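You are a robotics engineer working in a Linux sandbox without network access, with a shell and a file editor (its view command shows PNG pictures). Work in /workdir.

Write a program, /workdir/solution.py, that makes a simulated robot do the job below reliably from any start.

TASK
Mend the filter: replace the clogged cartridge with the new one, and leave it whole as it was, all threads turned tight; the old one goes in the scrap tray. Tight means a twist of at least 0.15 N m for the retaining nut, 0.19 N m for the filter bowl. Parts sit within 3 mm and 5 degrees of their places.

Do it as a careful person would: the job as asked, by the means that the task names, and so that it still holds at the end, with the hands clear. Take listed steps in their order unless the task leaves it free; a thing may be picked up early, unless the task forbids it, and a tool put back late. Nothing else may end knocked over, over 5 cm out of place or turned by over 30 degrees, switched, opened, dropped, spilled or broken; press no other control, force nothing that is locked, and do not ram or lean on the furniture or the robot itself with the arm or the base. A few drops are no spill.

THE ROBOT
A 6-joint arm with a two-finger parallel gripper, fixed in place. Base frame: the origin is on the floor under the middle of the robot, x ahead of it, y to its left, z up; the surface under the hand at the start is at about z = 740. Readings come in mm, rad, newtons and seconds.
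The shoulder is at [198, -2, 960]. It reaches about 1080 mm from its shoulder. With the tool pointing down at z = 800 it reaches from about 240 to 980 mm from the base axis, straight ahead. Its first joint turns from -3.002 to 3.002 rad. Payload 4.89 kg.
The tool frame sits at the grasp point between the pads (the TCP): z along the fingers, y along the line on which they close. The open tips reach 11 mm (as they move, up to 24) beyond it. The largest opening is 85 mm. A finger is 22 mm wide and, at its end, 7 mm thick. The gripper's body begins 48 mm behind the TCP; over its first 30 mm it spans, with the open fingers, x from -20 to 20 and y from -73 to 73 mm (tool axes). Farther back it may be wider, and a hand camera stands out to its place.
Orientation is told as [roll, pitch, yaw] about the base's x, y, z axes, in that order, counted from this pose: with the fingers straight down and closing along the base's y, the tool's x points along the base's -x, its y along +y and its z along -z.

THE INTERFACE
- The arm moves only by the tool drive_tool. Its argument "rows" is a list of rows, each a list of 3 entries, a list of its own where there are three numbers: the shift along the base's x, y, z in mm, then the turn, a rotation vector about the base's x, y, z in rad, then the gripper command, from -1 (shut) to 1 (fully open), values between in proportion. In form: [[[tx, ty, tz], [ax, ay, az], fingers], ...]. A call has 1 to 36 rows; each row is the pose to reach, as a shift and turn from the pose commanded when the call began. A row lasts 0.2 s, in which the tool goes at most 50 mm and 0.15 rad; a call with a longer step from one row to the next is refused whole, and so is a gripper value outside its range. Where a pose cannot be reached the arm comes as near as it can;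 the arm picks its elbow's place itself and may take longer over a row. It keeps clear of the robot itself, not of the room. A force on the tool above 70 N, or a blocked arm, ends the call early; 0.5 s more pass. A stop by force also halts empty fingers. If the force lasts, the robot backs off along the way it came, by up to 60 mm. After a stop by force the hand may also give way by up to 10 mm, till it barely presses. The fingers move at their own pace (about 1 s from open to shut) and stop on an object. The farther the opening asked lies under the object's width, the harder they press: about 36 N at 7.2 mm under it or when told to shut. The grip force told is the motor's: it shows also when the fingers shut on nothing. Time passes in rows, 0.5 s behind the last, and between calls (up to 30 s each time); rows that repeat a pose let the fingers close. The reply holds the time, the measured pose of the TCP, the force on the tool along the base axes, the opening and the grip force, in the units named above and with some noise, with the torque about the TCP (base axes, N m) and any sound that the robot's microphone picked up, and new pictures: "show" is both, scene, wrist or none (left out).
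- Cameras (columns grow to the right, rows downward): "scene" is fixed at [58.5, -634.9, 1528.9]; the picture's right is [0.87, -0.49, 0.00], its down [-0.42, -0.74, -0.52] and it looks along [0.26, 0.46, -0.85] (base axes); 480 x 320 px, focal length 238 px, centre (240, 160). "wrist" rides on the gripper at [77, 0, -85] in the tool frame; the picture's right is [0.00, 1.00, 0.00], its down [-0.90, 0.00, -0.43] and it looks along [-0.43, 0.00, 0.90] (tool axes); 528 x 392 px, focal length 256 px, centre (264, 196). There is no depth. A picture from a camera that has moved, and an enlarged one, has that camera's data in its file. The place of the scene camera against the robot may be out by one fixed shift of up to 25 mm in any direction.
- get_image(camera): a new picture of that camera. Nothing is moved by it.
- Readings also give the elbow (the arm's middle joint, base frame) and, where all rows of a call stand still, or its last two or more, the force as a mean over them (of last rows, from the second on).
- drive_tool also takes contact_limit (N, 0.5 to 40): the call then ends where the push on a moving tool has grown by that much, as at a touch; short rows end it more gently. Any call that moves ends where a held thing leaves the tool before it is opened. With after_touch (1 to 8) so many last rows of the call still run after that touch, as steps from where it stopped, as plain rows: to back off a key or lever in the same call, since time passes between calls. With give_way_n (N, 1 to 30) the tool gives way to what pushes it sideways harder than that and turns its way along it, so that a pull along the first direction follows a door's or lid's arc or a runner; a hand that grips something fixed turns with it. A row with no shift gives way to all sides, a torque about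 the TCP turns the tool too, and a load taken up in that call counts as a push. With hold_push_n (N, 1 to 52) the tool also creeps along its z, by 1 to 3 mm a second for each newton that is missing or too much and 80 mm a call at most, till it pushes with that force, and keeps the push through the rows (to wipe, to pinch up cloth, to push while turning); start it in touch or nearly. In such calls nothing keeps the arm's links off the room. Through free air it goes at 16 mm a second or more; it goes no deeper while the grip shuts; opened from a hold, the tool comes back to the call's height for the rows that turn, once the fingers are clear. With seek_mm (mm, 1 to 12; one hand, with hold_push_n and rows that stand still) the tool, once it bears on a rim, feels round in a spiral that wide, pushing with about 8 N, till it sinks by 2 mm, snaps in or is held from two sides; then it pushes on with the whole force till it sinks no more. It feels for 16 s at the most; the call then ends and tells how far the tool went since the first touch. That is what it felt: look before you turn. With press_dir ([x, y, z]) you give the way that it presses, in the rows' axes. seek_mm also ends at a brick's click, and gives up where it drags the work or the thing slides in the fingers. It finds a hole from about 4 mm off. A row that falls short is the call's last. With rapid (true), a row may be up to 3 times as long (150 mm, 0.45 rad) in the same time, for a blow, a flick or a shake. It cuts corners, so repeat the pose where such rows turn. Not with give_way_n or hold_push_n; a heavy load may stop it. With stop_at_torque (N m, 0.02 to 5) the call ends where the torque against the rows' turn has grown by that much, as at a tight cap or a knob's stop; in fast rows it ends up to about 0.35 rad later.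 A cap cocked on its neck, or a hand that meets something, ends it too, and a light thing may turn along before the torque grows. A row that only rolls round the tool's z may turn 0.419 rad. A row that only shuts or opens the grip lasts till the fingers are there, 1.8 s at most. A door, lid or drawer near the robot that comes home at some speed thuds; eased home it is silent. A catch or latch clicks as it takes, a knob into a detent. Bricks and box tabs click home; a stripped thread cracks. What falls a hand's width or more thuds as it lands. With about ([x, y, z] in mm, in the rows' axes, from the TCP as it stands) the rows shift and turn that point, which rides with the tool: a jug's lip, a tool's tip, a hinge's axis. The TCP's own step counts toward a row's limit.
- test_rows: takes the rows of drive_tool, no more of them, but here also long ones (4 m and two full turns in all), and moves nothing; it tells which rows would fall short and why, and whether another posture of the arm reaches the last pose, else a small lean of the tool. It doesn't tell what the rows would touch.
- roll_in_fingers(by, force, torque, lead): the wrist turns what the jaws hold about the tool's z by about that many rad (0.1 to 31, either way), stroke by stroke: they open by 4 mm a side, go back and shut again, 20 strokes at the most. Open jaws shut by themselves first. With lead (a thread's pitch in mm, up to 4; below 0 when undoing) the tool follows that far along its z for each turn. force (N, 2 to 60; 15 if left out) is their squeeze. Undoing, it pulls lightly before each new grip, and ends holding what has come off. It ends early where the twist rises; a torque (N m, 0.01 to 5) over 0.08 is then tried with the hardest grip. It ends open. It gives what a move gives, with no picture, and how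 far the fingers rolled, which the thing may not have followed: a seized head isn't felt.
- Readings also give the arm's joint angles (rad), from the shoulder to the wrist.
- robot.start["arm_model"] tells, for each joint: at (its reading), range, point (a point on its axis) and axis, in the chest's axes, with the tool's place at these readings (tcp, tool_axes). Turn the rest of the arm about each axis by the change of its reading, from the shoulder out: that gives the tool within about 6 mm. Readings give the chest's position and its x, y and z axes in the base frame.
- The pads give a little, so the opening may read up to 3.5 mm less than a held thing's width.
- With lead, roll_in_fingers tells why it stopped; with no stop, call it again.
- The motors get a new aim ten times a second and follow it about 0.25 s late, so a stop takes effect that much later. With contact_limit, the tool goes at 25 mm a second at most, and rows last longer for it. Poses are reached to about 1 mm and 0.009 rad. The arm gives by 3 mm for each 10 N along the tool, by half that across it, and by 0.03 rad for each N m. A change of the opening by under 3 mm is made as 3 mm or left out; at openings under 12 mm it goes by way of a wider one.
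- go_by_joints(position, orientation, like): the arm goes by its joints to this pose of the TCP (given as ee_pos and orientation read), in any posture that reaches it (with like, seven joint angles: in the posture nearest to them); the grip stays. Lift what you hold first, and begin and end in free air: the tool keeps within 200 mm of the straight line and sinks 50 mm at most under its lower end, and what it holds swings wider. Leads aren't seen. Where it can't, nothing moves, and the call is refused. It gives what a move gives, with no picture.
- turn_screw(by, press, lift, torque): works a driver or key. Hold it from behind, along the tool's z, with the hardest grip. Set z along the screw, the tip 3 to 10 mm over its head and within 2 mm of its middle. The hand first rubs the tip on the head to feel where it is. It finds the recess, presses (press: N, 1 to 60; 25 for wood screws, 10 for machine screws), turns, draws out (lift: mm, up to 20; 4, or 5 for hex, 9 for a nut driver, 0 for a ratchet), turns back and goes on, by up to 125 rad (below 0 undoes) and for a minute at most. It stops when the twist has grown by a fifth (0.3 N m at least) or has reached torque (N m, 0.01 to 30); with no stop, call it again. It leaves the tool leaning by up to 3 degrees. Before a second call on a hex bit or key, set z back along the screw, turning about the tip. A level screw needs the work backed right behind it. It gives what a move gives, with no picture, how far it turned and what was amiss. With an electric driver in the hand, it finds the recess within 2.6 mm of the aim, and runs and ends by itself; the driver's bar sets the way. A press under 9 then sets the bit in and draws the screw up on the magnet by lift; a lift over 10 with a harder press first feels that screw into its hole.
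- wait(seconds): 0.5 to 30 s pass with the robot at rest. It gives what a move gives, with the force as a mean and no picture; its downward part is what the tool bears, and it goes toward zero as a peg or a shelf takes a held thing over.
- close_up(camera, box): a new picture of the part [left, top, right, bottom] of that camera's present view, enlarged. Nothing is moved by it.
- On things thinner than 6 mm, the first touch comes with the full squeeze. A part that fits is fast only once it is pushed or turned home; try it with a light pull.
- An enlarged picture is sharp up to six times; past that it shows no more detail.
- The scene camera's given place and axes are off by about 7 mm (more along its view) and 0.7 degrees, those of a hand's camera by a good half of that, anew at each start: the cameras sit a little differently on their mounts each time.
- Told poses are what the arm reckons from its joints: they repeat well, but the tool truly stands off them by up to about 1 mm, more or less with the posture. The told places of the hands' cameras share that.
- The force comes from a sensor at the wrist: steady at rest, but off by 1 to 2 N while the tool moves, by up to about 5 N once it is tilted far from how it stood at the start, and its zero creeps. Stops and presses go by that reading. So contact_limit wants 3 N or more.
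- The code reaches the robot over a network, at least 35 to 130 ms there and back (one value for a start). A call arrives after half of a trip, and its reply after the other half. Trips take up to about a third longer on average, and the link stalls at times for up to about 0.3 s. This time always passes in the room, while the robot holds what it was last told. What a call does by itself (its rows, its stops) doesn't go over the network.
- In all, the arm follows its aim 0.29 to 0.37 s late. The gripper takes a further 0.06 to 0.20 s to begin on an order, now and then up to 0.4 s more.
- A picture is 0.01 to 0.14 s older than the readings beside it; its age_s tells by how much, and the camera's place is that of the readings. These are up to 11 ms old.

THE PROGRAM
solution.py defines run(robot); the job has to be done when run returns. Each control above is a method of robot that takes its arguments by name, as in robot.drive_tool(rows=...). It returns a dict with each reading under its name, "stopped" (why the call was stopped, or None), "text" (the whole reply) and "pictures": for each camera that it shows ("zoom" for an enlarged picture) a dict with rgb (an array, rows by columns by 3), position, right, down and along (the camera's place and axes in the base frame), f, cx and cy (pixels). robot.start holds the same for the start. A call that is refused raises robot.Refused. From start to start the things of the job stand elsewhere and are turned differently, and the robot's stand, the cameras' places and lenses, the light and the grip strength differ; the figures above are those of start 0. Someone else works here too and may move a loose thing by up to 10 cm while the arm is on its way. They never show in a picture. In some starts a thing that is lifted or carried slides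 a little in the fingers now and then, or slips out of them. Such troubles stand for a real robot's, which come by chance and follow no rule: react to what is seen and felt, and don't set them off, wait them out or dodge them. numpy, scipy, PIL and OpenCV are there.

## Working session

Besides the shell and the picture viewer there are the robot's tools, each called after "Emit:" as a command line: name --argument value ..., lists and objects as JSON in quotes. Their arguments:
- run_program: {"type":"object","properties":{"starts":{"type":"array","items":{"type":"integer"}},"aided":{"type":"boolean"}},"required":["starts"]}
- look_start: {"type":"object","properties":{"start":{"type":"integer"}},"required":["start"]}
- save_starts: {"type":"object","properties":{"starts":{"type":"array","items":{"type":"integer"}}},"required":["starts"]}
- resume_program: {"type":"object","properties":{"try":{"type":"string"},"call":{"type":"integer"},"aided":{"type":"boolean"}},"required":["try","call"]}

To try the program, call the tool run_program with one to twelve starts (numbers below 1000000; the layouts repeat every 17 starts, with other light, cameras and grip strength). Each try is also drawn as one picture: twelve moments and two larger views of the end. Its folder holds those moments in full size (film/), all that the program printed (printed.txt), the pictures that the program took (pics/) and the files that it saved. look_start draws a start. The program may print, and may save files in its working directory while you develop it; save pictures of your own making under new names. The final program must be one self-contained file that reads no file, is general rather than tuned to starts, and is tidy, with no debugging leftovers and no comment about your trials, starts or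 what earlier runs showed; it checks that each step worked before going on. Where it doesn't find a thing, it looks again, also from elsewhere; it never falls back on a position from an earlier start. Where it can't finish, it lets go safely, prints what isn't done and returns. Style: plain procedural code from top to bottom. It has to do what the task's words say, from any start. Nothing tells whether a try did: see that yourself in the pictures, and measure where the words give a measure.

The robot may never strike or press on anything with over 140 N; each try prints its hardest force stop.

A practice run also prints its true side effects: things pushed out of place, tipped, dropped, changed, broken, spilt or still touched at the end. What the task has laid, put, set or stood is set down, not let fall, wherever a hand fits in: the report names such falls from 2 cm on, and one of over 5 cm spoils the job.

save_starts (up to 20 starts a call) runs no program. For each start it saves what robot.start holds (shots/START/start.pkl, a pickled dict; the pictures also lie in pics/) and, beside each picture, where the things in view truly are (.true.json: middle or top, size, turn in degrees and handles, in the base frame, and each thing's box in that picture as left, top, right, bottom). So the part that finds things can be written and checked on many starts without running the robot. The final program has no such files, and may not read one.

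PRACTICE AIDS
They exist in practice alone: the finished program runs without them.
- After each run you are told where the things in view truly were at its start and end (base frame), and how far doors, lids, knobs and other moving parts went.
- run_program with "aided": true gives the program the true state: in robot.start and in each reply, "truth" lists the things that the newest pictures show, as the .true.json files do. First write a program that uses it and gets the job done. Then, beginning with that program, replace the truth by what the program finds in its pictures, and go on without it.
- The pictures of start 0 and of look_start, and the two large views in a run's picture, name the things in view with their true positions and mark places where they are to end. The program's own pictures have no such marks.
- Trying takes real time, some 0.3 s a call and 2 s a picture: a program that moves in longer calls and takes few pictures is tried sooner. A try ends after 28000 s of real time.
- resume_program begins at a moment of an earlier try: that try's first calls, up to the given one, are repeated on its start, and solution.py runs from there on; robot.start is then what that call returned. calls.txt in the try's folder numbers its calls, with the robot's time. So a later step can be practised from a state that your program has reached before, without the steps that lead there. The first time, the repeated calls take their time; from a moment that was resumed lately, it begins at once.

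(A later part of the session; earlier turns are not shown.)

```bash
    for radius, low, top in part["drums"]:
        for z in np.arange(low + 1.5, top - 1, 3) if off > radius else ():
            for side in (-1, 1):
                points.append(radius * heading(side * np.arccos(radius / off)) + z * UP)
                tangents.append(UP)
    points, tangents = np.array(points), np.array(tangents)
    sight = points[:, None] + unit([off, 0, high] - points)[:, None] * np.geomspace(0.7, 90, 24)[:, None]
    seen = np.ones(len(points), bool)
    for radius, low, top in part["drums"]:
        seen &= ~((apart(sight, [0, 0]) < radius - 0.1) & (sight[..., 2] > low + 0.1) & (sight[..., 2] < top - 0.1)).any(1)
    return foot + points[seen] @ frame, tangents[seen] @ frame


def edge_strength(view, blur, pixels, normals):
    if blur not in view:
        image = cv2.GaussianBlur(np.log(view["rgb"].astype(np.float32) + 25), (0, 0), blur) * blur / 8
        dx, dy = cv2.Sobel(image, cv2.CV_32F, 1, 0), cv2.Sobel(image, cv2.CV_32F, 0, 1)
        view[blur] = [(dx * dx).sum(2), (dx * dy).sum(2), (dy * dy).sum(2)]
    xx, xy, yy = (sample(image, pixels) for image in view[blur])
    nx, ny = normals.T
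    return np.sqrt(np.maximum(xx * nx * nx + 2 * xy * nx * ny + yy * ny * ny, 0))


def fit(view, name, foot, axis, shifts, turns=(), blurs=(8, 4, 2, 1)):
    """Moves a part's outline along the given shifts and turns till it lies on the picture's edges.

    Returns the share of the outline that then has an edge under it, the foot and the axis.
    """
    part = PARTS[name]
    shifts = np.reshape(shifts, (-1, 3))
    turns = np.reshape(turns, (-1, 3)) / (part["height"] / 2 + 10)
    count = len(shifts) + len(turns)

    def moved(amounts, points):
        turn = Rotation.from_rotvec(amounts[len(shifts):] @ turns).as_matrix()
        return middle + (points - middle) @ turn.T + amounts[:len(shifts)] @ shifts

    def cost(amounts):
        return -np.sqrt(edge_strength(view, blur, project(view, moved(amounts, points)), normals) + 0.003).mean()

    for blur in blurs:
        middle = foot + axis * part["height"] / 2
        points, tangents = outline(part, foot, axis, view["eye"])
        pixels = project(view, points)
        inside = (pixels > 3).all(1) & (pixels < np.array(view["rgb"].shape[1::-1]) - 4).all(1)
        if inside.mean() < 0.5:
            return 0.0, foot, axis
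        normals = unit(project(view, points + 0.1 * tangents) - pixels)[inside, ::-1] * [1, -1]
        points = points[inside]
        step = blur * np.linalg.norm(middle - view["eye"]) / view["f"]
        simplex = np.vstack([np.zeros(count), step * np.eye(count)])
        best = minimize(cost, simplex[0], method="Nelder-Mead",
                        options=dict(initial_simplex=simplex, xatol=step / 30, fatol=1e-4)).x
        foot, tip = moved(best, np.array([foot, foot + axis]))
        axis = unit(tip - foot)
    across = project(view, moved(best, points)) + np.arange(-8, 9)[:, None, None] * normals
    profile = edge_strength(view, 1, across, normals)
    peak = profile[6:11].max(0)
    return np.mean((peak >= 0.8 * profile.max(0)) & (peak > 2 * np.median(profile, 0))), foot, axis


# ---------------------------------------------------------------- finding the filter

def guard_sightings(view):
    """Places where a blue patch has the shape of the guard on the filter, the best match first."""
    guard = PARTS["guard"]
    level = guard["seat"] + guard["mark"]
    sightings = []
    for hull, pixel, area in blobs(view, "guard"):
        seen = unproject(view, pixel, level)
        foot = above(seen, guard["seat"])
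        if not 300 < apart(foot, [0, 0]) < 1050:
            continue
        for _ in range(3):
            model = cv2.convexHull(project(view, outline(guard, foot, UP, view["eye"])[0]).astype(np.float32))
            model_pixel, model_area = middle_and_area(model)
            foot = foot + seen - unproject(view, model_pixel, level)
        shared = cv2.intersectConvexConvex(hull, model)[0]
        sightings.append((shared / (area + model_area - shared), foot))
    return [foot for match, foot in sorted(sightings, key=lambda s: -s[0]) if match > 0.4]


def survey_points(centre):
    ahead, left = heading(bearing(centre)), heading(bearing(centre) + np.pi / 2)
    return [centre + a * ahead + b * left for a, b in ((-220, 140), (-220, -140), (10, -140), (10, 140))]


def survey(guess):
    """Takes pictures from high up round a guess. Returns them if they all agree that the guard is there."""
    pictures, feet = [], []
    for point in survey_points(guess):
        travel(point, bearing(guess), SURVEY_HEIGHT)
        view = look()
        pictures.append(view["picture"])
        feet += [foot for foot in guard_sightings(view) if apart(foot, guess) < 130][:1]
    if len(feet) < 2 or np.sum(apart(feet, np.median(feet, 0)) < 20) < 2:
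        return None
    world["filter"] = np.median(feet, 0)
    return pictures


def find_filter():
    """Starts from what the first pictures show, and sweeps the hand camera round if that fails."""
    views = [view_of(picture, np.zeros(6)) for picture in arm["robot"].start["pictures"].values()]
    first = bearing(arm["pose"])
    for swing in (0, 0.5, 1.0, 1.5, -0.5, -1.0, -1.5, None):
        for guess in [foot for view in views for foot in guard_sightings(view)[:2]]:
            pictures = survey(guess)
            if pictures:
                return pictures
        if swing is not None:
            aim = np.clip(first - np.sign(first) * swing, -2.6, 2.6)
            for angle in np.linspace(bearing(arm["pose"]), aim, 2 + int(abs(aim - bearing(arm["pose"])) / 0.6))[1:]:
                travel(680 * heading(angle), height=SURVEY_HEIGHT)
            views = [look()]
    raise Trouble("the filter was not found")


def solve_camera(pictures):
    """Finds the camera correction and the filter's axis for which all pictures of the guard agree."""
    guard = PARTS["guard"]
    tops = []
    for picture in pictures:
        view = view_of(picture, world["correction"])
        starts = guard_sightings(view)[:1] + [above(world["filter"], guard["seat"])]
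        share, foot, _ = max((fit(view, "guard", foot, UP, np.eye(3), blurs=(16, 8, 4, 2, 1)) for foot in starts),
                             key=lambda result: result[0])
        if share > 0.6:
            tops.append((picture, (foot + guard["height"] * UP - view["eye"]) @ view["axes"]))

    def misfit(unknowns):
        errors = [0.03 * unknowns[2:5], 15 * unknowns[5:]]
        for picture, seen in tops:
            view = view_of(picture, unknowns[2:])
            top = (above(unknowns, guard["seat"] + guard["height"]) - view["eye"]) @ view["axes"]
            errors += [top[:2] * seen[2] / top[2] - seen[:2], [0.2 * (top[2] - seen[2])]]
        return np.concatenate(errors)

    result = least_squares(misfit, [*world["filter"][:2], *world["correction"]])
    if len(tops) < 5 or np.abs(result.fun[6:]).max() > 1.5:
        raise Trouble("the pictures of the guard do not agree")
    world["filter"], world["correction"] = above(result.x, 0), result.x[2:]


def measure_filter():
    """Uses the guard as a gauge for the hand camera, and touches its top to learn the table's height."""
    guard = PARTS["guard"]
    top = guard["seat"] + guard["height"]
    yaw = bearing(world["filter"])
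    travel(world["filter"], yaw, top + 110)
    view = look()
    for foot in [foot for foot in guard_sightings(view) if apart(foot, world["filter"]) < 50][:1]:
        share, foot, _ = fit(view, "guard", foot, UP, np.eye(3), blurs=(4, 2, 1))
        if share > 0.6:
            world["table"], world["filter"] = foot[2] - guard["seat"], foot
    pictures = []
    for back, left, height, swing in ((0, 0, 105, 0), (0, 0, 50, 0), (0, 0, 50, 1.4), (35, 50, 55, 0), (0, 0, 50, -1.4), (35, -50, 55, 0)):
        point = world["filter"] - back * heading(yaw) + left * heading(yaw + np.pi / 2)
        move(above(point, top + height), yaw + swing)
        pictures.append(look_closely(above(world["filter"], top - 25), 62)["picture"])
    solve_camera(pictures)
    move(above(world["filter"], top + 55), yaw)
    set_fingers(30)
    settle()
    touch = feel_down(top + TIP_REACH - 25)
    if touch is None:
        raise Trouble("the guard is not where it was seen")
    world["table"] += touch - TIP_REACH - top
    rise()
    solve_camera(pictures)


# ---------------------------------------------------------------- the table and the room for the hand

def bare_table(view):
    """Which pixels show nothing but the table top."""
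    logs = np.log((cv2.GaussianBlur(view["rgb"].astype(np.float32), (0, 0), 1.2) + 5) / np.float32(world["grey"] + 5))
    light = logs.mean(2)
    slope = np.hypot(cv2.Sobel(light, cv2.CV_32F, 1, 0), cv2.Sobel(light, cv2.CV_32F, 0, 1)) / 8
    plain = ((np.abs(logs[..., 0] - logs[..., 2]) < 0.08) & (np.abs(logs[..., 1] - light) < 0.035)
             & (np.abs(light + 0.1) < 0.5) & (slope < 0.025))
    return cv2.morphologyEx(plain.astype(np.uint8), cv2.MORPH_OPEN, np.ones((7, 7), np.uint8))


def see_tray(view):
    """Notes the tray's corners if the view shows the whole of it."""
    for hull, _, _ in sorted(blobs(view, "tray"), key=lambda blob: -blob[2])[:2]:
        box = cv2.minAreaRect(unproject(view, hull[:, 0], 22)[:, :2].astype(np.float32))
        if np.abs(np.sort(box[1]) - [100, 130]).max() < 14 and apart(box[0], world["filter"]) < MAP_REACH + 100:
            world["tray"] = cv2.boxPoints(box)
            return True
    return False


def map_table(pictures):
    """Learns the table's colour, and where the tray, the new cartridge and all other things are."""
    views = [view_of(picture, world["correction"]) for picture in pictures]
    line = np.arange(-MAP_REACH, MAP_REACH + 1, CELL)
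    cells = np.dstack([*np.meshgrid(line, line), np.zeros((len(line),) * 2)]) + above(world["filter"], 0)
    near = cells[(apart(cells, world["filter"]) < 250) & (apart(cells, [0, 0]) < apart(world["filter"], [0, 0]))]
    colours = np.vstack([np.transpose([sample(view["rgb"][..., c], project(view, near)) for c in range(3)]) for view in views])
    world["grey"] = np.median(colours[colours.min(1) > 0], 0)
    clutter = ~np.any([sample(bare_table(view), project(view, cells)) > 0.9 for view in views], 0)
    clutter &= apart(cells, world["filter"]) > 105
    if any(see_tray(view) for view in views):
        clutter &= apart(cells, world["tray"].mean(0)) > 110
    clutter = cv2.morphologyEx(clutter.astype(np.uint8), cv2.MORPH_OPEN, np.ones((15, 15), np.uint8))
    world.update(cells=cells, clutter=distance_transform_edt(clutter) * CELL)
    find("new cartridge", views)
    if "tray" not in world:
        find_tray()


def in_reach(point):
    """Whether the arm gets to a point from the filter without passing over unknown things."""
    line = np.linspace(world["filter"][:2], point[:2], 60)
    depth = sample(world["clutter"], (line - world["cells"][0, 0, :2]) / CELL)
    return 330 < apart(point, [0, 0]) < 990 and apart(point, world["filter"]) < MAP_REACH and depth.max() < 20


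def obstacles(but=None):
    """What the hand has to keep clear of, as upright cylinders: x, y, radius and height."""
    x, y, _ = world["filter"]
    stack = (26, BOWL_TOP) if "bowl" in world["fitted"] else (17, STUD_TOP + 6)
    found = [(x, y, 72, 8), (x, y, 42, 52), (x, y, *stack)]
    for name, (foot, axis) in world["loose"].items():
        part = PARTS[name]
        if name != but and abs(axis[2]) > 0.7:
            found.append((*foot[:2], part["radius"], part["height"]))
        elif name != but:
            found += [(*(foot + axis * part["height"] * k)[:2], part["radius"], 2 * part["radius"]) for k in (0.1, 0.5, 0.9)]
    for corner, following in zip(world["tray"], np.roll(world["tray"], 1, 0)):
        found += [(*point, 3, 25) for point in np.linspace(corner, following, 14)]
    border = world["cells"][(world["clutter"] > 0) & (world["clutter"] < 1.2 * CELL)][::2]
    return np.array(found + [(*point[:2], 0, 265) for point in border])


def hand_room(pose, opening, things):
    """The least gap between the hand, taken as a set of balls, and the obstacles."""
    half = opening / 2
    balls = [(77, 0, -92, 24), (45, 0, -100, 20), (0, 0, -70, 24), (0, 0, -110, 42), (0, 0, -170, 45), (0, 0, -250, 70)]
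    for side in (-1, 1):
        balls += [(x, side * (half + 4), z, 5) for x in (-7, 7) for z in (18, 5, -10)]
        balls += [(0, side * (half + 12), -22, 13), (0, side * (half + 18), -42, 15), (0, side * (half / 2 + 32), -65, 21)]
    balls = np.array(balls, float)
    centres = pose[:3] + balls[:, :3] @ tool_axes(*pose[3:]).T
    beside = np.maximum(apart(centres[:, None], things) - things[:, 2], 0)
    over = np.maximum(centres[:, 2:] - world["table"] - things[:, 3], 0)
    return (np.hypot(beside, over) - balls[:, 3:]).min()


def roomiest_yaw(place, opening, name, yaws=None):
    """The yaw, close to the usual one if it can be, at which the hand has room at a place."""
    usual = bearing(place)
    yaws = usual + np.arange(-2.6, 2.3, 0.2) if yaws is None else yaws
    things = obstacles(name)
    return max(yaws, key=lambda yaw: min(hand_room(np.array([*place, yaw, 0]), opening, things), 22) - 2 * abs(yaw - usual))


def free_spots(name):
    """Spots for a part on the table, the best first: close to the filter, with room all round."""
    spots = world["cells"][::4, ::4].reshape(-1, 3)
    radius = apart(spots, [0, 0])
    spots = spots[(radius > 450) & (radius < 860) & (apart(spots, world["tray"].mean(0)) > 100)]
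    things = obstacles(name)
    wanted = np.select([things[:, 3] > 200, things[:, 3] > 60], [140, 90], 65)
    lack = np.maximum(wanted - apart(spots[:, None], things) + things[:, 2], 0).max(1)
    cost = apart(spots, world["filter"]) + 0.3 * apart(spots, [0, 0]) + 6 * lack
    return [spot for spot in spots[np.argsort(cost)[:400]] if in_reach(spot)]


# ---------------------------------------------------------------- finding the parts

def patches(view, name):
    """The pixels at which the view shows a patch of about the part's colour and size."""
    part = PARTS[name]
    full = 110 if name == "bowl" else 2 * part["radius"] * max(part["height"], 1.5 * part["radius"])
    found = []
    for _, pixel, area in blobs(view, name):
        point = unproject(view, pixel, part["radius"])
        size = area * ((point - view["eye"]) @ view["axes"][:, 2] / view["f"]) ** 2
        if 0.15 * full < size < 4 * full:
            found.append(pixel)
    return found


def shows_colour(view, name, foot, axis):
    """Whether the part's colour is seen where it should be for this pose."""
    part = PARTS[name]
    shape = dict(drums=part["drums"][1:], rims=[]) if name == "bowl" else part
    hull = cv2.convexHull(np.int32(project(view, outline(shape, foot, axis, view["eye"])[0])))
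    inside = cv2.fillConvexPoly(np.zeros(view["rgb"].shape[:2], np.uint8), hull, 1) > 0
    return inside.any() and colour_mask(view, name)[inside].mean() > 0.15


def resting_pose(wide, pixel, name):
    """Tries each way in which the part can rest with its coloured spot at a pixel. Returns the best, or None."""
    part = PARTS[name]
    standing = [(UP, 0)] + ([] if name == "bowl" or part is CARTRIDGE else [(-UP, part["height"])])
    lying = [(heading(angle), part["radius"]) for angle in np.arange(0, 2 * np.pi, np.pi / 6)]

    def start(axis, height):
        return unproject(wide, pixel, height + axis[2] * part["mark"]) - axis * part["mark"]

    results = []
    for poses, turns in ((standing, ()), (lying, [UP])):
        feet = [start(*pose) for pose in poses]
        ends = np.vstack([[foot, foot + axis * part["height"]] for foot, (axis, _) in zip(feet, poses)])
        spread = part["height"] / 4 if poses is standing else apart(ends, ends.mean(0)).max()
        view = look_closely(ends.mean(0), spread + part["radius"] + 12)
        for foot, (axis, _) in zip(feet, poses):
            share, foot, axis = fit(view, name, foot, axis, np.eye(3)[:2], turns, blurs=(16, 8, 4, 2, 1))
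            if share > 0.55 and shows_colour(view, name, foot, axis):
                results.append((share, foot, axis))
        if results and max(result[0] for result in results) > 0.76:
            break
    return max(results, key=lambda result: result[0])[1:] if results else None


def examine(name, point):
    """Looks for a part from over a point, and notes how it rests."""
    arm["opening"] = 85
    travel(point, height=max(safe_height(), PARTS[name]["height"] + 100))
    view = look()
    pixels = sorted(patches(view, name), key=lambda pixel: apart(unproject(view, pixel, PARTS[name]["mark"]), point))
    for pixel in pixels[:2]:
        seen = unproject(view, pixel, PARTS[name]["mark"])
        pose = resting_pose(view, pixel, name) if apart(seen, point) < 70 else None
        if pose and in_reach(pose[0]):
            world["loose"][name] = pose
            return True
    return False


def overviews(last):
    """Views from high up: first over a place, then all round the filter, from two sides."""
    for swing in (0, 1.2):
        for point in [last] + survey_points(world["filter"]):
            arm["opening"] = 85
            travel(point, bearing(point) + swing, SURVEY_HEIGHT)
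            yield look()


def find(name, views=()):
    """Finds a part on the table, where it was last or elsewhere."""
    last = middle_of(name) if name in world["loose"] else world["lost at"]
    if name in world["loose"] and examine(name, last):
        return
    for source in (views, overviews(last)):
        for view in source:
            points = [unproject(view, pixel, PARTS[name]["radius"]) for pixel in patches(view, name)]
            points = sorted(filter(in_reach, points), key=lambda point: (apart(point, world["filter"]) < 80, apart(point, last)))
            if any(examine(name, point) for point in points[:3]):
                return
    raise Trouble(f"the {name} is nowhere to be seen")


def find_tray():
    if not any(see_tray(view) for view in overviews(world["tray"].mean(0) if "tray" in world else world["filter"])):
        raise Trouble("the scrap tray is nowhere to be seen")


def height_on_filter(name):
    """Looks at the filter. Returns how far over its seat the part is, or None if it is not on there."""
    part = PARTS[name]
    arm["opening"] = 85
    travel(world["filter"], height=max(safe_height(), part["seat"] + part["height"] + 50))
    seat = above(world["filter"], part["seat"])
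    view = look_closely(seat + UP * 0.6 * part["height"], part["radius"] + part["height"] / 4 + 12)
    share, foot, _ = max((fit(view, name, seat + UP * lift, UP, [UP], blurs=(4, 2, 1)) for lift in (0, part["thread"] + 2)),
                         key=lambda result: result[0])
    lift = foot[2] - seat[2]
    return lift if share > 0.55 and -3 < lift < part["thread"] + 5 and shows_colour(view, name, foot, UP) else None


def offset_from_grip(name):
    """How far to the side an upright part is seen from its proper place between the fingers; None if it is not seen."""
    part = PARTS[name]
    pose, axes = measured()
    foot = pose[:3] + axes[:, 2] * part["grip"]
    view = look_closely(foot + UP * 0.65 * part["height"], part["radius"] + part["height"] / 5 + 8)
    share, seen, _ = fit(view, name, foot, -axes[:, 2], axes.T[:2], blurs=(16, 8, 4, 2, 1))
    return (seen - foot) * [1, 1, 0] if share > 0.4 and shows_colour(view, name, seen, UP) else None


# ---------------------------------------------------------------- handling parts on the table

def pick_up(name):
    """Grips a part from above as it rests on the table."""
    part = PARTS[name]
    foot, axis = world["loose"][name]
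    upright, lying = axis[2] > 0.7, abs(axis[2]) < 0.7
    width = part["width"] if upright else 2 * part["radius"]
    hang = max(26.5, part["radius"] + 6) if lying else part["grip"]
    place = above(middle_of(name), hang)
    across = [wrapped(bearing(axis) + half, bearing(place) - 0.2) for half in (0, np.pi)] if lying else None
    arm["opening"] = opening = 2 * part["radius"] + 18
    travel(place, roomiest_yaw(place, opening, name, across))
    if feel_down(hang, step=6) is not None:
        raise Trouble(f"something is in the way of the {name}")
    if upright:
        offset = offset_from_grip(name)
        if offset is None or np.linalg.norm(offset) > 6:
            raise Trouble(f"the {name} is no longer where it was")
        move(measured()[0][:3] * [1, 1, 0] + offset + place[2] * UP)
        settle()
    close_on(name, width, hang)
    del world["loose"][name]
    world["lost at"] = place


def set_down(spot, yaw, floor=0):
    """Carries the held part over a spot and lowers it till it touches."""
    travel(spot, yaw)
    expected = floor + arm["hang"]
    touch = feel_down(expected + 12, step=6)
    if touch is None:
        touch = feel_down(expected - 14)
    if touch is None or touch > expected + 18:
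        rise()
        return False
    let_go()
    rise()
    return True


def park(name):
    """Stands the held part on a free spot of the table."""
    tried = []
    for spot in free_spots(name):
        if len(tried) < 4 and all(apart(spot, other) > 70 for other in tried):
            tried.append(spot)
            if set_down(spot, roomiest_yaw(above(spot, arm["hang"]), arm["width"] + 16, name)):
                world["loose"][name] = (above(spot, 0), UP)
                return
    raise Trouble(f"there is no free spot for the {name}")


def stand_up(name):
    raise Trouble(f"the {name} is not upright")


# ---------------------------------------------------------------- threads

def stroke(name, lift, sense, turn=0.13, **limits):
    """Grips a threaded part that is `lift` over its seat and turns it once, following the thread.

    A sense of 1 undoes it and -1 does it up. Returns the angle turned and whether a limit ended the turn.
    """
    part = PARTS[name]
    usual = bearing(world["filter"])
    place = above(world["filter"], part["seat"] + lift + part["grip"])
    move(place, usual - 1.35 * sense, 0.0)
    settle()
    arm["rest"] = arm["reading"]["force"][2]
    close_on(name, part["width"], part["grip"])
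    if sense < 0:
        move(place - 0.6 * UP)
    start = measured()[0][3]
    stopped = move(arm["pose"][:3] + UP * sense * part["pitch"] * 2.7 / (2 * np.pi), usual + 1.35 * sense, turn=turn, **limits)
    return abs(measured()[0][3] - start), stopped


def unscrew(name, lift):
    """Turns a part till a light pull lifts it. It is then left in the fingers."""
    part = PARTS[name]
    for _ in range(int(2 * np.pi * part["thread"] / part["pitch"] / 2.7) + 9):
        angle, _ = stroke(name, lift, 1)
        lift = min(lift + angle * part["pitch"] / (2 * np.pi), part["thread"])
        place = arm["pose"][:3]
        for pull in (1.8, 3.6):
            move(place + pull * UP)
            if arm["rest"] - arm["reading"]["force"][2] > 3:
                break
        else:
            return
        move(place)
        let_go(12)
    raise Trouble(f"the {name} does not come off its thread")


def screw_down(name, lift):
    """Turns a part down till the twist holds on a fresh grip too, then gives it a last snug turn."""
    part = PARTS[name]
    per_rad = part["pitch"] / (2 * np.pi)
    check, final = part["tight"]
    stopped = False
    for _ in range(int(part["thread"] / per_rad / 2.7) + 9):
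        slowly = stopped or lift < 4.5 * per_rad
        held_before = stopped
        angle, stopped = stroke(name, max(lift, 0), -1, 0.05 if slowly else 0.13, stop_at_torque=check)
        let_go(12)
        lift -= angle * per_rad
        if held_before and stopped and angle < 0.4:
            stroke(name, max(lift, 0), -1, 0.04, stop_at_torque=final)
            let_go(12)
            return
    raise Trouble(f"the {name} does not get tight")


# ---------------------------------------------------------------- the job

def take_off(name, lift):
    """Grips a part on the filter, frees it and lifts it clear."""
    part = PARTS[name]
    arm["opening"] = 2 * part["radius"] + 14
    travel(world["filter"])
    if feel_down(part["seat"] + lift + part["grip"], step=5) is not None:
        raise Trouble(f"something is in the way of the {name}")
    if part["thread"]:
        unscrew(name, lift)
    else:
        settle()
        close_on(name, part["width"], part["grip"])
    world["lost at"] = world["filter"]
    move(above(world["filter"], safe_height()), step=5)
    world["fitted"].discard(name)


def put_on(name):
    """Lowers the held part onto the filter and lets go of it there. Returns how far over its seat it is."""
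    part = PARTS[name]
    rest = part["seat"] + part["thread"] + part["grip"]
    travel(world["filter"])
    move(above(world["filter"], (BOWL_TOP if name == "guard" else STUD_TOP + 6 * (name == "bowl")) + 4 + part["grip"]))
    settle()
    offset = offset_from_grip(name)
    touch = feel_down(rest + 8, force=6, step=4)
    if touch is None:
        touch = feel_down(rest - 6, force=6)
    if touch is None or abs(touch - rest) > 3:
        rise()
        park(name)
        raise Trouble(f"the {name} did not go onto the filter")
    let_go(12)
    world["fitted"].add(name)


def scrap(name):
    """Stands the held cartridge in the middle of the tray."""
    travel(world["tray"].mean(0), height=215)
    if not see_tray(look()):
        find_tray()
    spot = world["tray"].mean(0)
    if not set_down(spot, roomiest_yaw(above(spot, 4 + arm["hang"]), arm["width"] + 16, name), floor=4):
        park(name)
        raise Trouble("something is in the way in the tray")
    world["loose"][name] = (above(spot, 0), UP)


def in_tray(name):
    """Looks whether a part is inside the tray's rim."""
    arm["opening"] = 85
    travel(world["tray"].mean(0), height=215)
    view = look()
    if not see_tray(view):
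        find_tray()
        travel(world["tray"].mean(0), height=215)
        view = look()
    points = [unproject(view, pixel, 20) for pixel in patches(view, name)]
    return any(cv2.pointPolygonTest(world["tray"], tuple(point[:2]), True) > 12 for point in points)


def strip(name):
    """One try at getting a part off the filter: onto the table, or into the tray if it is the old cartridge."""
    lift = None if name in world["loose"] else height_on_filter(name)
    if lift is not None:
        take_off(name, float(np.clip(lift, 0, PARTS[name]["thread"])))
    else:
        world["fitted"].discard(name)
        if name == "old cartridge" and in_tray(name):
            return
        find(name)
        if name != "old cartridge":
            return
        pick_up(name)
    if name != "old cartridge":
        park(name)
        find(name)
        return
    scrap(name)
    if not in_tray(name):
        raise Trouble("the old cartridge is not in the tray")


def build(name):
    """One try at getting a part from the table onto its seat, and tight if it has a thread."""
    part = PARTS[name]
    lift = None if name in world["loose"] else height_on_filter(name)
    if lift is None:
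        world["fitted"].discard(name)
        find(name)
        stand_up(name) if world["loose"][name][1][2] < 0.7 else None
        pick_up(name)
        put_on(name)
        lift = part["thread"]
    world["fitted"].add(name)
    if part["thread"]:
        screw_down(name, float(np.clip(lift, 0, part["thread"])))
    lift = height_on_filter(name)
    if lift is None or lift > 2.5:
        raise Trouble(f"the {name} is not on its seat")


def keep_trying(step, name):
    for tries_left in range(6, -1, -1):
        try:
            return step(name)
        except Trouble as trouble:
            if not tries_left or arm["holds"]:
                raise
            print(f"Trying again: {trouble}.")
            rise()


def withdraw():
    """Sets down whatever is still held and takes the hand well clear."""
    if arm["holds"]:
        feel_down(20, step=3)
        let_go()
    rise(SURVEY_HEIGHT - 50)
    set_fingers(85)


def run(robot):
    arm.update(robot=robot, reading=robot.start, pose=np.zeros(5), opening=85, holds=None)
    arm["pose"], arm["axes"] = measured()
    lens = view_of(robot.start["pictures"]["wrist"], np.zeros(6))
    arm["lens"] = dict(lens, eye=(lens["eye"] - arm["pose"][:3]) @ arm["axes"], axes=arm["axes"].T @ lens["axes"])
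    world.clear()
    world.update(table=ROUGH_TABLE, correction=np.zeros(6), grey=np.full(3, 110.0), loose={},
                 fitted={"guard", "bowl", "nut", "baffle", "old cartridge"})
    to_do = [(strip, name) for name in ("guard", "bowl", "nut", "baffle", "old cartridge")]
    to_do += [(build, name) for name in ("new cartridge", "baffle", "nut", "bowl", "guard")]
    try:
        pictures = find_filter()
        measure_filter()
        world["lost at"] = world["filter"]
        map_table(pictures)
        while to_do:
            keep_trying(*to_do[0])
            to_do.pop(0)
        print("The filter has its new cartridge and is whole and tight; the old one is in the tray.")
    except (Trouble, robot.Refused) as trouble:
        left = ", ".join(f"{'taking off' if step is strip else 'fitting'} the {name}" for step, name in to_do)
        print(f"Stopped because {trouble}. Not done: {left}.")
    withdraw()
E
cat > src/devtail.py <<'E'


# ======== development only ========
import pickle, time, traceback
LOG = open('log.txt', 'w')
def log(*a): print(*a, file=LOG, flush=True)
np.set_printoptions(precision=2, suppress=True, linewidth=200)
TRUE = {'guard': 'bowl guard', 'bowl': 'filter bowl', 'nut': 'retaining nut', 'baffle': 'baffle', 'old cartridge': 'clogged cartridge', 'new cartridge': 'cartridge'}
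DEV = dict(n=0, depth=0, truth={})
class Spy:
    def __init__(s, r): s.r = r; s.start = r.start; s.Refused = r.Refused
    def __getattr__(s, k):
        f = getattr(s.r, k)
        def g(**kw):
            r = f(**kw); DEV['n'] += 1
            pad = f"{DEV['n']:4d} " + '  ' * DEV['depth']
            if r.get('pictures'):
                pic = list(r['pictures'].values())[0]
                pickle.dump(dict(pic=pic, truth=r.get('truth'), world={a: b for a, b in world.items() if a not in ('cells', 'clutter')},
                                 r={a: b for a, b in arm['reading'].items() if a != 'pictures'}, holds=arm['holds']), open(f"p{DEV['n']:04d}.pkl", 'wb'))
                log(pad + k, kw.get('box', ''))
            elif 'ee_pos' in r:
                rows = kw.get('rows', [])
                log(pad + f"{k[:5]} n{len(rows)} t{r['time']} p{r['ee_pos']} o{r['orientation']} F{r['force']} Tz{r['ft_torque'][2]} w{r['grip_width']} g{r['grasp_force']}",
                    {a: b for a, b in kw.items() if a != 'rows'} or '', (r['stopped'] or '')[:70], [l for l in r['text'].split('\n') if 'sound' in l or 'hear' in l] or '')
            for t in r.get('truth') or []:
                if 'centre' in t:
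                    key = (tuple(t['centre']), t['tilt'])
                    held = arm['holds'] and TRUE[arm['holds']] == t['name']
                    if held and 'ee_pos' in arm['reading']:
                        rr = r if 'ee_pos' in r else arm['reading']
                        A = Rotation.from_euler('xyz', rr['orientation']).as_matrix() @ FINGERS_DOWN
                        rel = (np.array(t['centre']) - rr['ee_pos']) @ A
                        p = PARTS[arm['holds']]; rel[2] -= p['grip'] - p['height'] / 2
                        if abs(rel).max() > 1.8 or t['tilt'] > 1: log(pad + '   HELD', t['name'], rel, 'tilt', t['tilt'])
                    elif DEV['truth'].get(t['name']) != key:
                        log(pad + '   TRUTH', t['name'], t['centre'], 'yaw', t['yaw'], 'tilt', t['tilt'])
                    DEV['truth'][t['name']] = key
            return r
        return g
def short(v):
    if isinstance(v, dict): return 'view'
    if isinstance(v, (list, tuple)): return '(' + ','.join(short(x) for x in v[:4]) + ')'
    if isinstance(v, (float, np.floating)): return f'{v:.2f}'
    return str(v)[:60]
def traced(name, quiet=False):
    f = globals()[name]
    def g(*a, **kw):
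        pad = '     ' + '  ' * DEV['depth']
        if not quiet: log(pad + '> ' + name, ' '.join(short(x) for x in a))
        DEV['depth'] += 1
        try: r = f(*a, **kw)
        except Exception as e:
            log(pad + '! ' + name, repr(e)); raise
        finally: DEV['depth'] -= 1
        if r is not None: log(pad + '< ' + name, short(a[1]) if name == 'fit' else '', short(r))
        if name == 'solve_camera': log(pad + 'CAL', world['filter'], world['correction'][:3], np.degrees(world['correction'][3:]))
        if name == 'map_table': pickle.dump(world, open('world.pkl', 'wb'))
        return r
    globals()[name] = g
for _n in ('find_filter survey measure_filter solve_camera map_table find examine resting_pose find_tray height_on_filter offset_from_grip pick_up set_down park '
           'stand_up quarter_turn stroke unscrew screw_down take_off put_on scrap in_tray strip build withdraw').split():
    if _n in globals(): traced(_n)
for _n in 'fit guard_sightings see_tray shows_colour roomiest_yaw feel_down'.split():
    if _n in globals(): traced(_n, True)
_run = run
def run(robot):
    t0 = time.process_time()
    try: _run(Spy(robot))
    except Exception: print(traceback.format_exc()[-1200:])
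    print('calls', DEV['n'], 'cpu', round(time.process_time() - t0))
E
cat > build.sh <<'E'
#!/bin/bash
cd /workdir/dev/src
if [ "$1" = clean ]; then cp main.py /workdir/solution.py; else cat main.py devtail.py $1 > /workdir/solution.py; fi
python3 -c "import ast;ast.parse(open('/workdir/solution.py').read())" && wc -l /workdir/solution.py
E
chmod +x build.sh; ./build.sh
cat > t_rough.py <<'E'
import sys; sys.path.insert(0,'src')
import main as M, json, glob
from util import *
M.world.update(table=740.,grey=np.full(3,110.))
for s in range(17):
    st=load(f'../shots/{s}/start.pkl')
    T=[t for f in glob.glob(f'../shots/{s}/pics/*.true.json') for t in json.load(open(f))['things'] if t['name']=='bowl guard'][0]['centre']
    print(s,{k:[int(M.apart(f,T)) for f in M.guard_sightings(M.view_of(p,np.zeros(6)))] for k,p in st['pictures'].items()})
E
python3 t_rough.py
```

```text
993 /workdir/solution.py
0 {'scene': [7], 'wrist': [4]}
1 {'scene': [40], 'wrist': [9]}
2 {'scene': [9], 'wrist': [7]}
3 {'scene': [20], 'wrist': []}
4 {'scene': [24], 'wrist': [15]}
5 {'scene': [9], 'wrist': [4]}
6 {'scene': [23], 'wrist': [6]}
7 {'scene': [43], 'wrist': [7]}
8 {'scene': [25], 'wrist': []}
9 {'scene': [9], 'wrist': [19]}
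10 {'scene': [11], 'wrist': [12]}
11 {'scene': [18], 'wrist': []}
12 {'scene': [30], 'wrist': []}
13 {'scene': [25], 'wrist': [49]}
14 {'scene': [32], 'wrist': [6]}
15 {'scene': [27], 'wrist': [26]}
16 {'scene': [19], 'wrist': []}
```

Emit:
run_program --starts '[1,10]' --aided true

```text
start 1: the program ran to its end; ended at 1376 s after 654 calls; force stops 0; side effects: none; picture: runs/016_start1/film.png
truly, at the start (base frame, mm): cartridge middle [257.0, -619.0, 757.0], turned 70.0 degrees; filter bowl middle [470.0, -700.0, 840.0], turned 180.0 degrees; bowl guard middle [470.0, -700.0, 836.0], turned -180.0 degrees; scrap tray top [264.0, -734.0, 744.0], turned -178.0 degrees
truly, at the end (base frame, mm): cartridge middle [470.0, -700.0, 824.0], turned 80.0 degrees; retaining nut middle [470.0, -700.0, 860.0], turned 79.0 degrees; filter bowl middle [470.0, -700.0, 840.0], turned 131.0 degrees; bowl guard middle [470.0, -700.0, 837.0], turned -179.0 degrees; clogged cartridge middle [265.0, -734.0, 761.0], turned 166.0 degrees; scrap tray top [264.0, -734.0, 744.0], turned -178.0 degrees; scrap tray middle [264.0, -734.0, 752.0], turned -178.0 degrees; leaflet middle [402.0, -1014.0, 873.0], turned -180.0 degrees
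Trying again: the baffle is no longer where it was.
The filter has its new cartridge and is whole and tight; the old one is in the tray.
calls 654 cpu 20

start 10: the program ran to its end; ended at 1389 s after 657 calls; force stops 0; side effects: none; picture: runs/016_start10/film.png
truly, at the start (base frame, mm): cartridge middle [569.0, 335.0, 757.0], turned 138.0 degrees; filter bowl middle [600.0, 470.0, 840.0], turned -90.0 degrees; bowl guard middle [600.0, 470.0, 836.0], turned -90.0 degrees; scrap tray top [722.0, 150.0, 744.0], turned -99.0 degrees
truly, at the end (base frame, mm): cartridge middle [600.0, 470.0, 824.0], turned 145.0 degrees; retaining nut middle [600.0, 470.0, 860.0], turned 171.0 degrees; filter bowl middle [600.0, 470.0, 840.0], turned -139.0 degrees; bowl guard middle [600.0, 470.0, 837.0], turned -90.0 degrees; clogged cartridge middle [723.0, 149.0, 761.0], turned -116.0 degrees; scrap tray top [722.0, 150.0, 744.0], turned -99.0 degrees; leaflet middle [787.0, 580.0, 873.0], turned -100.0 degrees
The filter has its new cartridge and is whole and tight; the old one is in the tray.
calls 657 cpu 19
```

```bash
cd /workdir; wc -l dev/src/main.py; grep -v "drive n" runs/016_start1/log.txt | grep -v "stroke" | cut -c1-150 | head -330
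```

```text
922 dev/src/main.py
     > find_filter 
       < guard_sightings  ([ 464.4  -659.94  790.  ])
       < guard_sightings  ([ 467.2  -709.26  790.  ])
       > survey [ 464.4  -659.94  790.  ]
   1        TRUTH cartridge [257.0, -619.0, 757.0] yaw 70.0 tilt 0
   1        TRUTH filter bowl [470.0, -700.0, 840.0] yaw 180.0 tilt 0
   1        TRUTH bowl guard [470.0, -700.0, 836.0] yaw -180.0 tilt 0
   3     get_image 
         < guard_sightings  ([ 471.02 -699.66  790.  ])
   4        TRUTH scrap tray [264.0, -734.0, 752.0] yaw -178.0 tilt 0
   5     get_image 
         < guard_sightings  ([ 472.9  -705.67  790.  ])
   6        TRUTH leaflet [402.0, -1014.0, 873.0] yaw -180.0 tilt 0
   7     get_image 
         < guard_sightings  ([ 473.39 -702.17  790.  ])
   9     get_image 
         < guard_sightings  ([ 469.06 -699.94  790.  ])
       < survey  (view,view,view,view)
     < find_filter  (view,view,view,view)
     > measure_filter 
  12   get_image 
  12      TRUTH retaining nut [470.0, -700.0, 860.0] yaw -180.0 tilt 0
       < guard_sightings  ([ 470.53 -701.39  790.  ])
       < fit guard (0.78,[ 469.76 -700.22  793.51],[0. 0. 1.])
  14   close_up [169, 99, 358, 239]
  16   close_up [143, 106, 384, 285]
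  16      TRUTH clogged cartridge [470.0, -700.0, 824.0] yaw 180.0 tilt 0
  18   close_up [143, 106, 385, 286]
  20   close_up [91, 154, 308, 315]
  20      TRUTH baffle [470.0, -700.0, 846.0] yaw -180.0 tilt 0
  22   close_up [143, 106, 384, 285]
  24   close_up [219, 153, 436, 314]
       > solve_camera (view,view,view,view)
         < guard_sightings  ([ 469.8  -700.25  793.51])
         < fit guard (0.90,[ 469.52 -699.96  793.97],[0. 0. 1.])
         < fit guard (0.90,[ 469.53 -699.96  793.96],[0. 0. 1.])
         < guard_sightings  ([ 469.15 -700.11  793.51])
         < fit guard (0.93,[ 469.1  -699.98  793.83],[0. 0. 1.])
         < fit guard (0.92,[ 469.08 -699.98  793.85],[0. 0. 1.])
         < guard_sightings  ([ 470.16 -700.92  793.51])
         < fit guard (0.95,[ 470.12 -700.84  793.64],[0. 0. 1.])
         < fit guard (0.95,[ 470.12 -700.85  793.64],[0. 0. 1.])
         < guard_sightings  ([ 469.13 -698.13  793.51])
         < fit guard (0.78,[ 468.83 -699.27  793.7 ],[0. 0. 1.])
         < fit guard (0.78,[ 468.83 -699.29  793.68],[0. 0. 1.])
         < guard_sightings  ([ 469.76 -699.08  793.51])
         < fit guard (0.91,[ 469.81 -698.99  793.78],[0. 0. 1.])
         < fit guard (0.91,[ 469.8  -699.    793.79],[0. 0. 1.])
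         < guard_sightings  ([ 467.99 -700.75  793.51])
         < fit guard (0.85,[ 468.95 -700.73  794.05],[0. 0. 1.])
         < fit guard (0.85,[ 468.93 -700.72  794.07],[0. 0. 1.])
       CAL [ 470.09 -699.91  743.51] [ 1.09  0.45 -0.06] [ 0.08 -0.13 -0.64]
       < feel_down  161.39
       > solve_camera (view,view,view,view)
         < guard_sightings  ([ 470.92 -701.41  789.7 ])
         < fit guard (0.90,[ 469.75 -699.86  794.15],[0. 0. 1.])
         < fit guard (0.90,[ 469.75 -699.85  794.16],[0. 0. 1.])
         < guard_sightings  ([ 470.94 -701.6   789.7 ])
         < fit guard (0.92,[ 469.73 -699.75  793.98],[0. 0. 1.])
         < fit guard (0.92,[ 469.73 -699.75  793.97],[0. 0. 1.])
         < guard_sightings  ([ 471.95 -699.4   789.7 ])
         < fit guard (0.94,[ 469.96 -700.19  793.89],[0. 0. 1.])
         < fit guard (0.94,[ 469.96 -700.18  793.89],[0. 0. 1.])
         < guard_sightings  ([ 470.74 -701.41  789.7 ])
         < fit guard (0.77,[ 469.95 -699.21  794.14],[0. 0. 1.])
         < fit guard (0.77,[ 469.95 -699.22  794.12],[0. 0. 1.])
         < guard_sightings  ([ 468.57 -701.09  789.7 ])
         < fit guard (0.92,[ 470.08 -699.65  793.81],[0. 0. 1.])
         < fit guard (0.92,[ 470.09 -699.61  793.88],[0. 0. 1.])
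         < guard_sightings  ([ 470.9  -701.42  789.7 ])
         < fit guard (0.83,[ 469.58 -700.02  793.81],[0. 0. 1.])
         < fit guard (0.83,[ 469.58 -700.02  793.82],[0. 0. 1.])
       CAL [ 470.1  -699.91  739.7 ] [ 1.24 -1.25  3.42] [ 0.05 -0.11 -0.67]
     > map_table (view,view,view,view)
       < see_tray  True
       > find new cartridge (view,view,view,view)
         > examine new cartridge [ 261.34 -686.    753.  ]
  32       get_image 
           > resting_pose view [285.98  91.28] new cartridge
  33         close_up [235, 53, 334, 127]
             < fit new cartridge (0.94,[ 256.9  -619.32  739.7 ],[0. 0. 1.])
             < shows_colour  True
           < resting_pose  ([ 256.9  -619.32  739.7 ],[0. 0. 1.])
         < examine  True
     > strip guard
       > height_on_filter guard
  36     close_up [149, 108, 374, 275]
         < fit guard (0.90,[ 470.1  -699.91  789.84],[0. 0. 1.])
         < fit guard (0.90,[ 470.1  -699.91  789.84],[0. 0. 1.])
         < shows_colour  True
       < height_on_filter  0.14
       > take_off guard 0.00
       > park guard
         < roomiest_yaw  -1.02
         > set_down [ 370.1  -599.91  739.7 ] -1.02
           < feel_down  75.50
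         < set_down  True
       > find guard
         > examine guard [ 370.1  -599.91  785.7 ]
  55       get_image 
           > resting_pose view [262.61 174.15] guard
  56         close_up [176, 109, 349, 238]
             < fit guard (0.92,[ 369.98 -599.85  739.7 ],[0. 0. 1.])
             < shows_colour  True
             < fit guard (0.65,[ 370.02 -599.94  831.7 ],[ 0.  0. -1.])
             < shows_colour  True
           < resting_pose  ([ 369.98 -599.85  739.7 ],[0. 0. 1.])
         < examine  True
     > strip bowl
       > height_on_filter bowl
  59     close_up [153, 108, 371, 269]
         < fit bowl (0.91,[ 470.1  -699.91  789.94],[0. 0. 1.])
         < fit bowl (0.91,[ 470.1  -699.91  789.94],[0. 0. 1.])
         < shows_colour  True
       < height_on_filter  0.24
       > take_off bowl 0.24
         > unscrew bowl 0.24
       > park bowl
         < roomiest_yaw  -0.85
         > set_down [ 490.1  -559.91  739.7 ] -0.85
           < feel_down  72.30
         < set_down  True
       > find bowl
         > examine bowl [ 490.1  -559.91  789.7 ]
 129       get_image 
           > resting_pose view [262.83 182.1 ] bowl
 130         close_up [179, 102, 347, 226]
             < fit bowl (0.79,[ 491.05 -560.3   739.7 ],[0. 0. 1.])
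             < shows_colour  True
           < resting_pose  ([ 491.05 -560.3   739.7 ],[0. 0. 1.])
         < examine  True
     > strip nut
       > height_on_filter nut
 133     close_up [201, 167, 321, 256]
         < fit nut (0.73,[ 470.1  -699.91  851.19],[0. 0. 1.])
         < fit nut (0.73,[ 470.1  -699.91  851.19],[0. 0. 1.])
         < shows_colour  True
       < height_on_filter  -0.51
       > take_off nut 0.00
         > unscrew nut 0.00
       > park nut
         < roomiest_yaw  -1.21
         > set_down [ 590.1  -619.91  739.7 ] -1.21
           < feel_down  25.70
 269          TRUTH retaining nut [591.0, -621.0, 748.0] yaw 92.0 tilt 0
         < set_down  True
       > find nut
         > examine nut [ 590.1  -619.91  748.2 ]
 272       get_image 
           > resting_pose view [262.66 162.74] nut
 273         close_up [217, 129, 308, 197]
             < fit nut (0.90,[ 591.52 -621.1   739.7 ],[0. 0. 1.])
             < shows_colour  True
             < fit nut (0.54,[ 592.43 -622.14  756.7 ],[ 0.  0. -1.])
           < resting_pose  ([ 591.52 -621.1   739.7 ],[0. 0. 1.])
         < examine  True
     > strip baffle
       > height_on_filter baffle
 275     close_up [195, 157, 329, 256]
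         < fit baffle (0.78,[ 470.1  -699.91  840.58],[0. 0. 1.])
         < fit baffle (0.78,[ 470.1  -699.91  840.59],[0. 0. 1.])
         < shows_colour  True
       < height_on_filter  -0.12
       > take_off baffle 0.00
       > park baffle
         < roomiest_yaw  -0.86
         > set_down [ 410.1  -479.91  739.7 ] -0.86
           < feel_down  28.90
 287          TRUTH baffle [410.0, -481.0, 745.0] yaw -173.0 tilt 0
         < set_down  True
       > find baffle
         > examine baffle [ 410.1  -479.91  745.35]
 290       get_image 
           > resting_pose view [263.53 158.66] baffle
 291         close_up [217, 124, 309, 192]
             < fit baffle (0.89,[ 410.68 -480.77  739.7 ],[0. 0. 1.])
             < shows_colour  True
             < fit baffle (0.48,[ 409.89 -479.17  751.  ],[ 0.  0. -1.])
           < resting_pose  ([ 410.68 -480.77  739.7 ],[0. 0. 1.])
         < examine  True
     > strip old cartridge
       > height_on_filter old cartridge
 293     close_up [197, 146, 327, 242]
         < fit old cartridge (0.76,[ 470.1  -699.91  806.39],[0. 0. 1.])
         < fit old cartridge (0.76,[ 470.1  -699.91  806.38],[0. 0. 1.])
         < shows_colour  True
       < height_on_filter  -0.31
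       > take_off old cartridge 0.00
       > scrap old cartridge
 304     get_image 
         < see_tray  True
         < roomiest_yaw  -1.23
         > set_down [ 264.5  -734.27] -1.23
           < feel_down  41.90
         < set_down  True
       > in_tray old cartridge
 313     get_image 
         < see_tray  True
       < in_tray  True
     > build new cartridge
       > find new cartridge
         > examine new cartridge [ 256.9  -619.32  756.7 ]
 316       get_image 
           > resting_pose view [260.99 163.97] new cartridge
 317         close_up [213, 128, 309, 199]
             < fit new cartridge (0.97,[ 256.86 -619.04  739.7 ],[0. 0. 1.])
             < shows_colour  True
           < resting_pose  ([ 256.86 -619.04  739.7 ],[0. 0. 1.])
         < examine  True
       > pick_up new cartridge
         < roomiest_yaw  -1.18
         > offset_from_grip new cartridge
 320       close_up [181, 193, 342, 313]
           < fit new cartridge (0.78,[ 257.03 -618.33  739.89],[-0.  0.  1.])
           < shows_colour  True
         < offset_from_grip  [-0.55  1.6  -0.  ]
 326        TRUTH cartridge [258.0, -618.0, 757.0] yaw 69.0 tilt 0
       > put_on new cartridge
         > offset_from_grip new cartridge
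 334       close_up [180, 193, 341, 313]
           < fit new cartridge (0.74,[ 471.47 -699.36  867.2 ],[-0.  0.  1.])
           < shows_colour  True
         < offset_from_grip  [ 0.85 -0.1   0.  ]
         < feel_down  105.10
       > height_on_filter new cartridge
 340     close_up [197, 146, 327, 243]
         < fit new cartridge (0.87,[ 470.1  -699.91  806.96],[0. 0. 1.])
         < fit new cartridge (0.87,[ 470.1  -699.91  806.96],[0. 0. 1.])
         < shows_colour  True
       < height_on_filter  0.26
     > build baffle
       > find baffle
         > examine baffle [ 410.68 -480.77  745.35]
 342       get_image 
           > resting_pose view [263.51 158.36] baffle
 343         close_up [217, 124, 309, 192]
             < fit baffle (0.91,[ 410.8  -480.78  739.7 ],[0. 0. 1.])
             < shows_colour  True
             < fit baffle (0.46,[ 410.06 -478.79  751.  ],[ 0.  0. -1.])
           < resting_pose  ([ 410.8  -480.78  739.7 ],[0. 0. 1.])
         < examine  True
       > pick_up baffle
         < roomiest_yaw  -0.86
 345          TRUTH baffle [448.0, -522.0, 745.0] yaw -166.0 tilt 0
         > offset_from_grip baffle
 347       close_up [187, 191, 335, 301]
           < fit baffle (0.22,[ 411.89 -476.03  739.77],[0.01 0.01 1.  ])
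       ! pick_up Trouble('the baffle is no longer where it was')
     ! build Trouble('the baffle is no longer where it was')
     > build baffle
       > find baffle
         > examine baffle [ 410.8  -480.78  745.35]
 350       get_image 
           > resting_pose view [264.94 208.05] baffle
 351         close_up [219, 173, 311, 241]
             < fit baffle (0.88,[ 448.66 -521.58  739.7 ],[0. 0. 1.])
             < shows_colour  True
             < fit baffle (0.52,[ 446.69 -518.25  751.  ],[ 0.  0. -1.])
           < resting_pose  ([ 448.66 -521.58  739.7 ],[0. 0. 1.])
         < examine  True
       > pick_up baffle
         < roomiest_yaw  -0.86
         > offset_from_grip baffle
 355       close_up [187, 191, 335, 301]
           < fit baffle (0.71,[ 448.49 -521.2   739.4 ],[0.01 0.01 1.  ])
           < shows_colour  True
         < offset_from_grip  [-0.42  0.07  0.  ]
 358        TRUTH baffle [449.0, -521.0, 746.0] yaw -166.0 tilt 0
       > put_on baffle
         > offset_from_grip baffle
 365       close_up [187, 191, 335, 301]
           < fit baffle (0.59,[ 470.32 -699.43  866.3 ],[ 0. -0.  1.])
           < shows_colour  True
         < offset_from_grip  [ 0.25  0.18 -0.  ]
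         < feel_down  129.60
 368        TRUTH baffle [470.0, -700.0, 846.0] yaw -173.0 tilt 0
       > height_on_filter baffle
 371     close_up [195, 157, 330, 257]
         < fit baffle (0.73,[ 470.1  -699.91  840.98],[0. 0. 1.])
         < fit baffle (0.73,[ 470.1  -699.91  840.98],[0. 0. 1.])
         < shows_colour  True
       < height_on_filter  0.28
     > build nut
       > find nut
         > examine nut [ 591.52 -621.1   748.2 ]
 373       get_image 
           > resting_pose view [263.39 160.4 ] nut
 374         close_up [217, 126, 309, 194]
             < fit nut (0.89,[ 591.51 -621.11  739.7 ],[0. 0. 1.])
             < shows_colour  True
             < fit nut (0.53,[ 592.44 -622.15  756.7 ],[ 0.  0. -1.])
           < resting_pose  ([ 591.51 -621.11  739.7 ],[0. 0. 1.])
         < examine  True
       > pick_up nut
         < roomiest_yaw  -1.21
         > offset_from_grip nut
 378       close_up [196, 205, 326, 302]
           < fit nut (0.66,[ 591.11 -619.99  739.49],[0. 0. 1.])
           < shows_colour  True
         < offset_from_grip  [-0.72  2.12 -0.  ]
 380        TRUTH retaining nut [592.0, -621.0, 749.0] yaw 92.0 tilt 0
       > put_on nut
         > offset_from_grip nut
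 386       close_up [196, 205, 326, 302]
           < fit nut (0.53,[ 470.88 -699.63  866.4 ],[-0.  0.  1.])
           < shows_colour  True
         < offset_from_grip  [0.75 0.11 0.  ]
         < feel_down  144.20
       > screw_down nut 6.00
       > height_on_filter nut
 525     close_up [201, 166, 322, 256]
         < fit nut (0.74,[ 470.1  -699.91  851.27],[0. 0. 1.])
         < fit nut (0.74,[ 470.1  -699.91  851.27],[0. 0. 1.])
         < shows_colour  True
       < height_on_filter  -0.43
     > build bowl
       > find bowl
         > examine bowl [ 491.05 -560.3   789.7 ]
 528       get_image 
           > resting_pose view [261.5  180.36] bowl
 529         close_up [177, 99, 346, 225]
             < fit bowl (0.78,[ 491.21 -559.97  739.7 ],[0. 0. 1.])
             < shows_colour  True
           < resting_pose  ([ 491.21 -559.97  739.7 ],[0. 0. 1.])
         < examine  True
       > pick_up bowl
         < roomiest_yaw  -0.85
         > offset_from_grip bowl
 533       close_up [109, 151, 413, 377]
           < fit bowl (0.82,[ 490.81 -559.46  739.5 ],[-0. -0.  1.])
```

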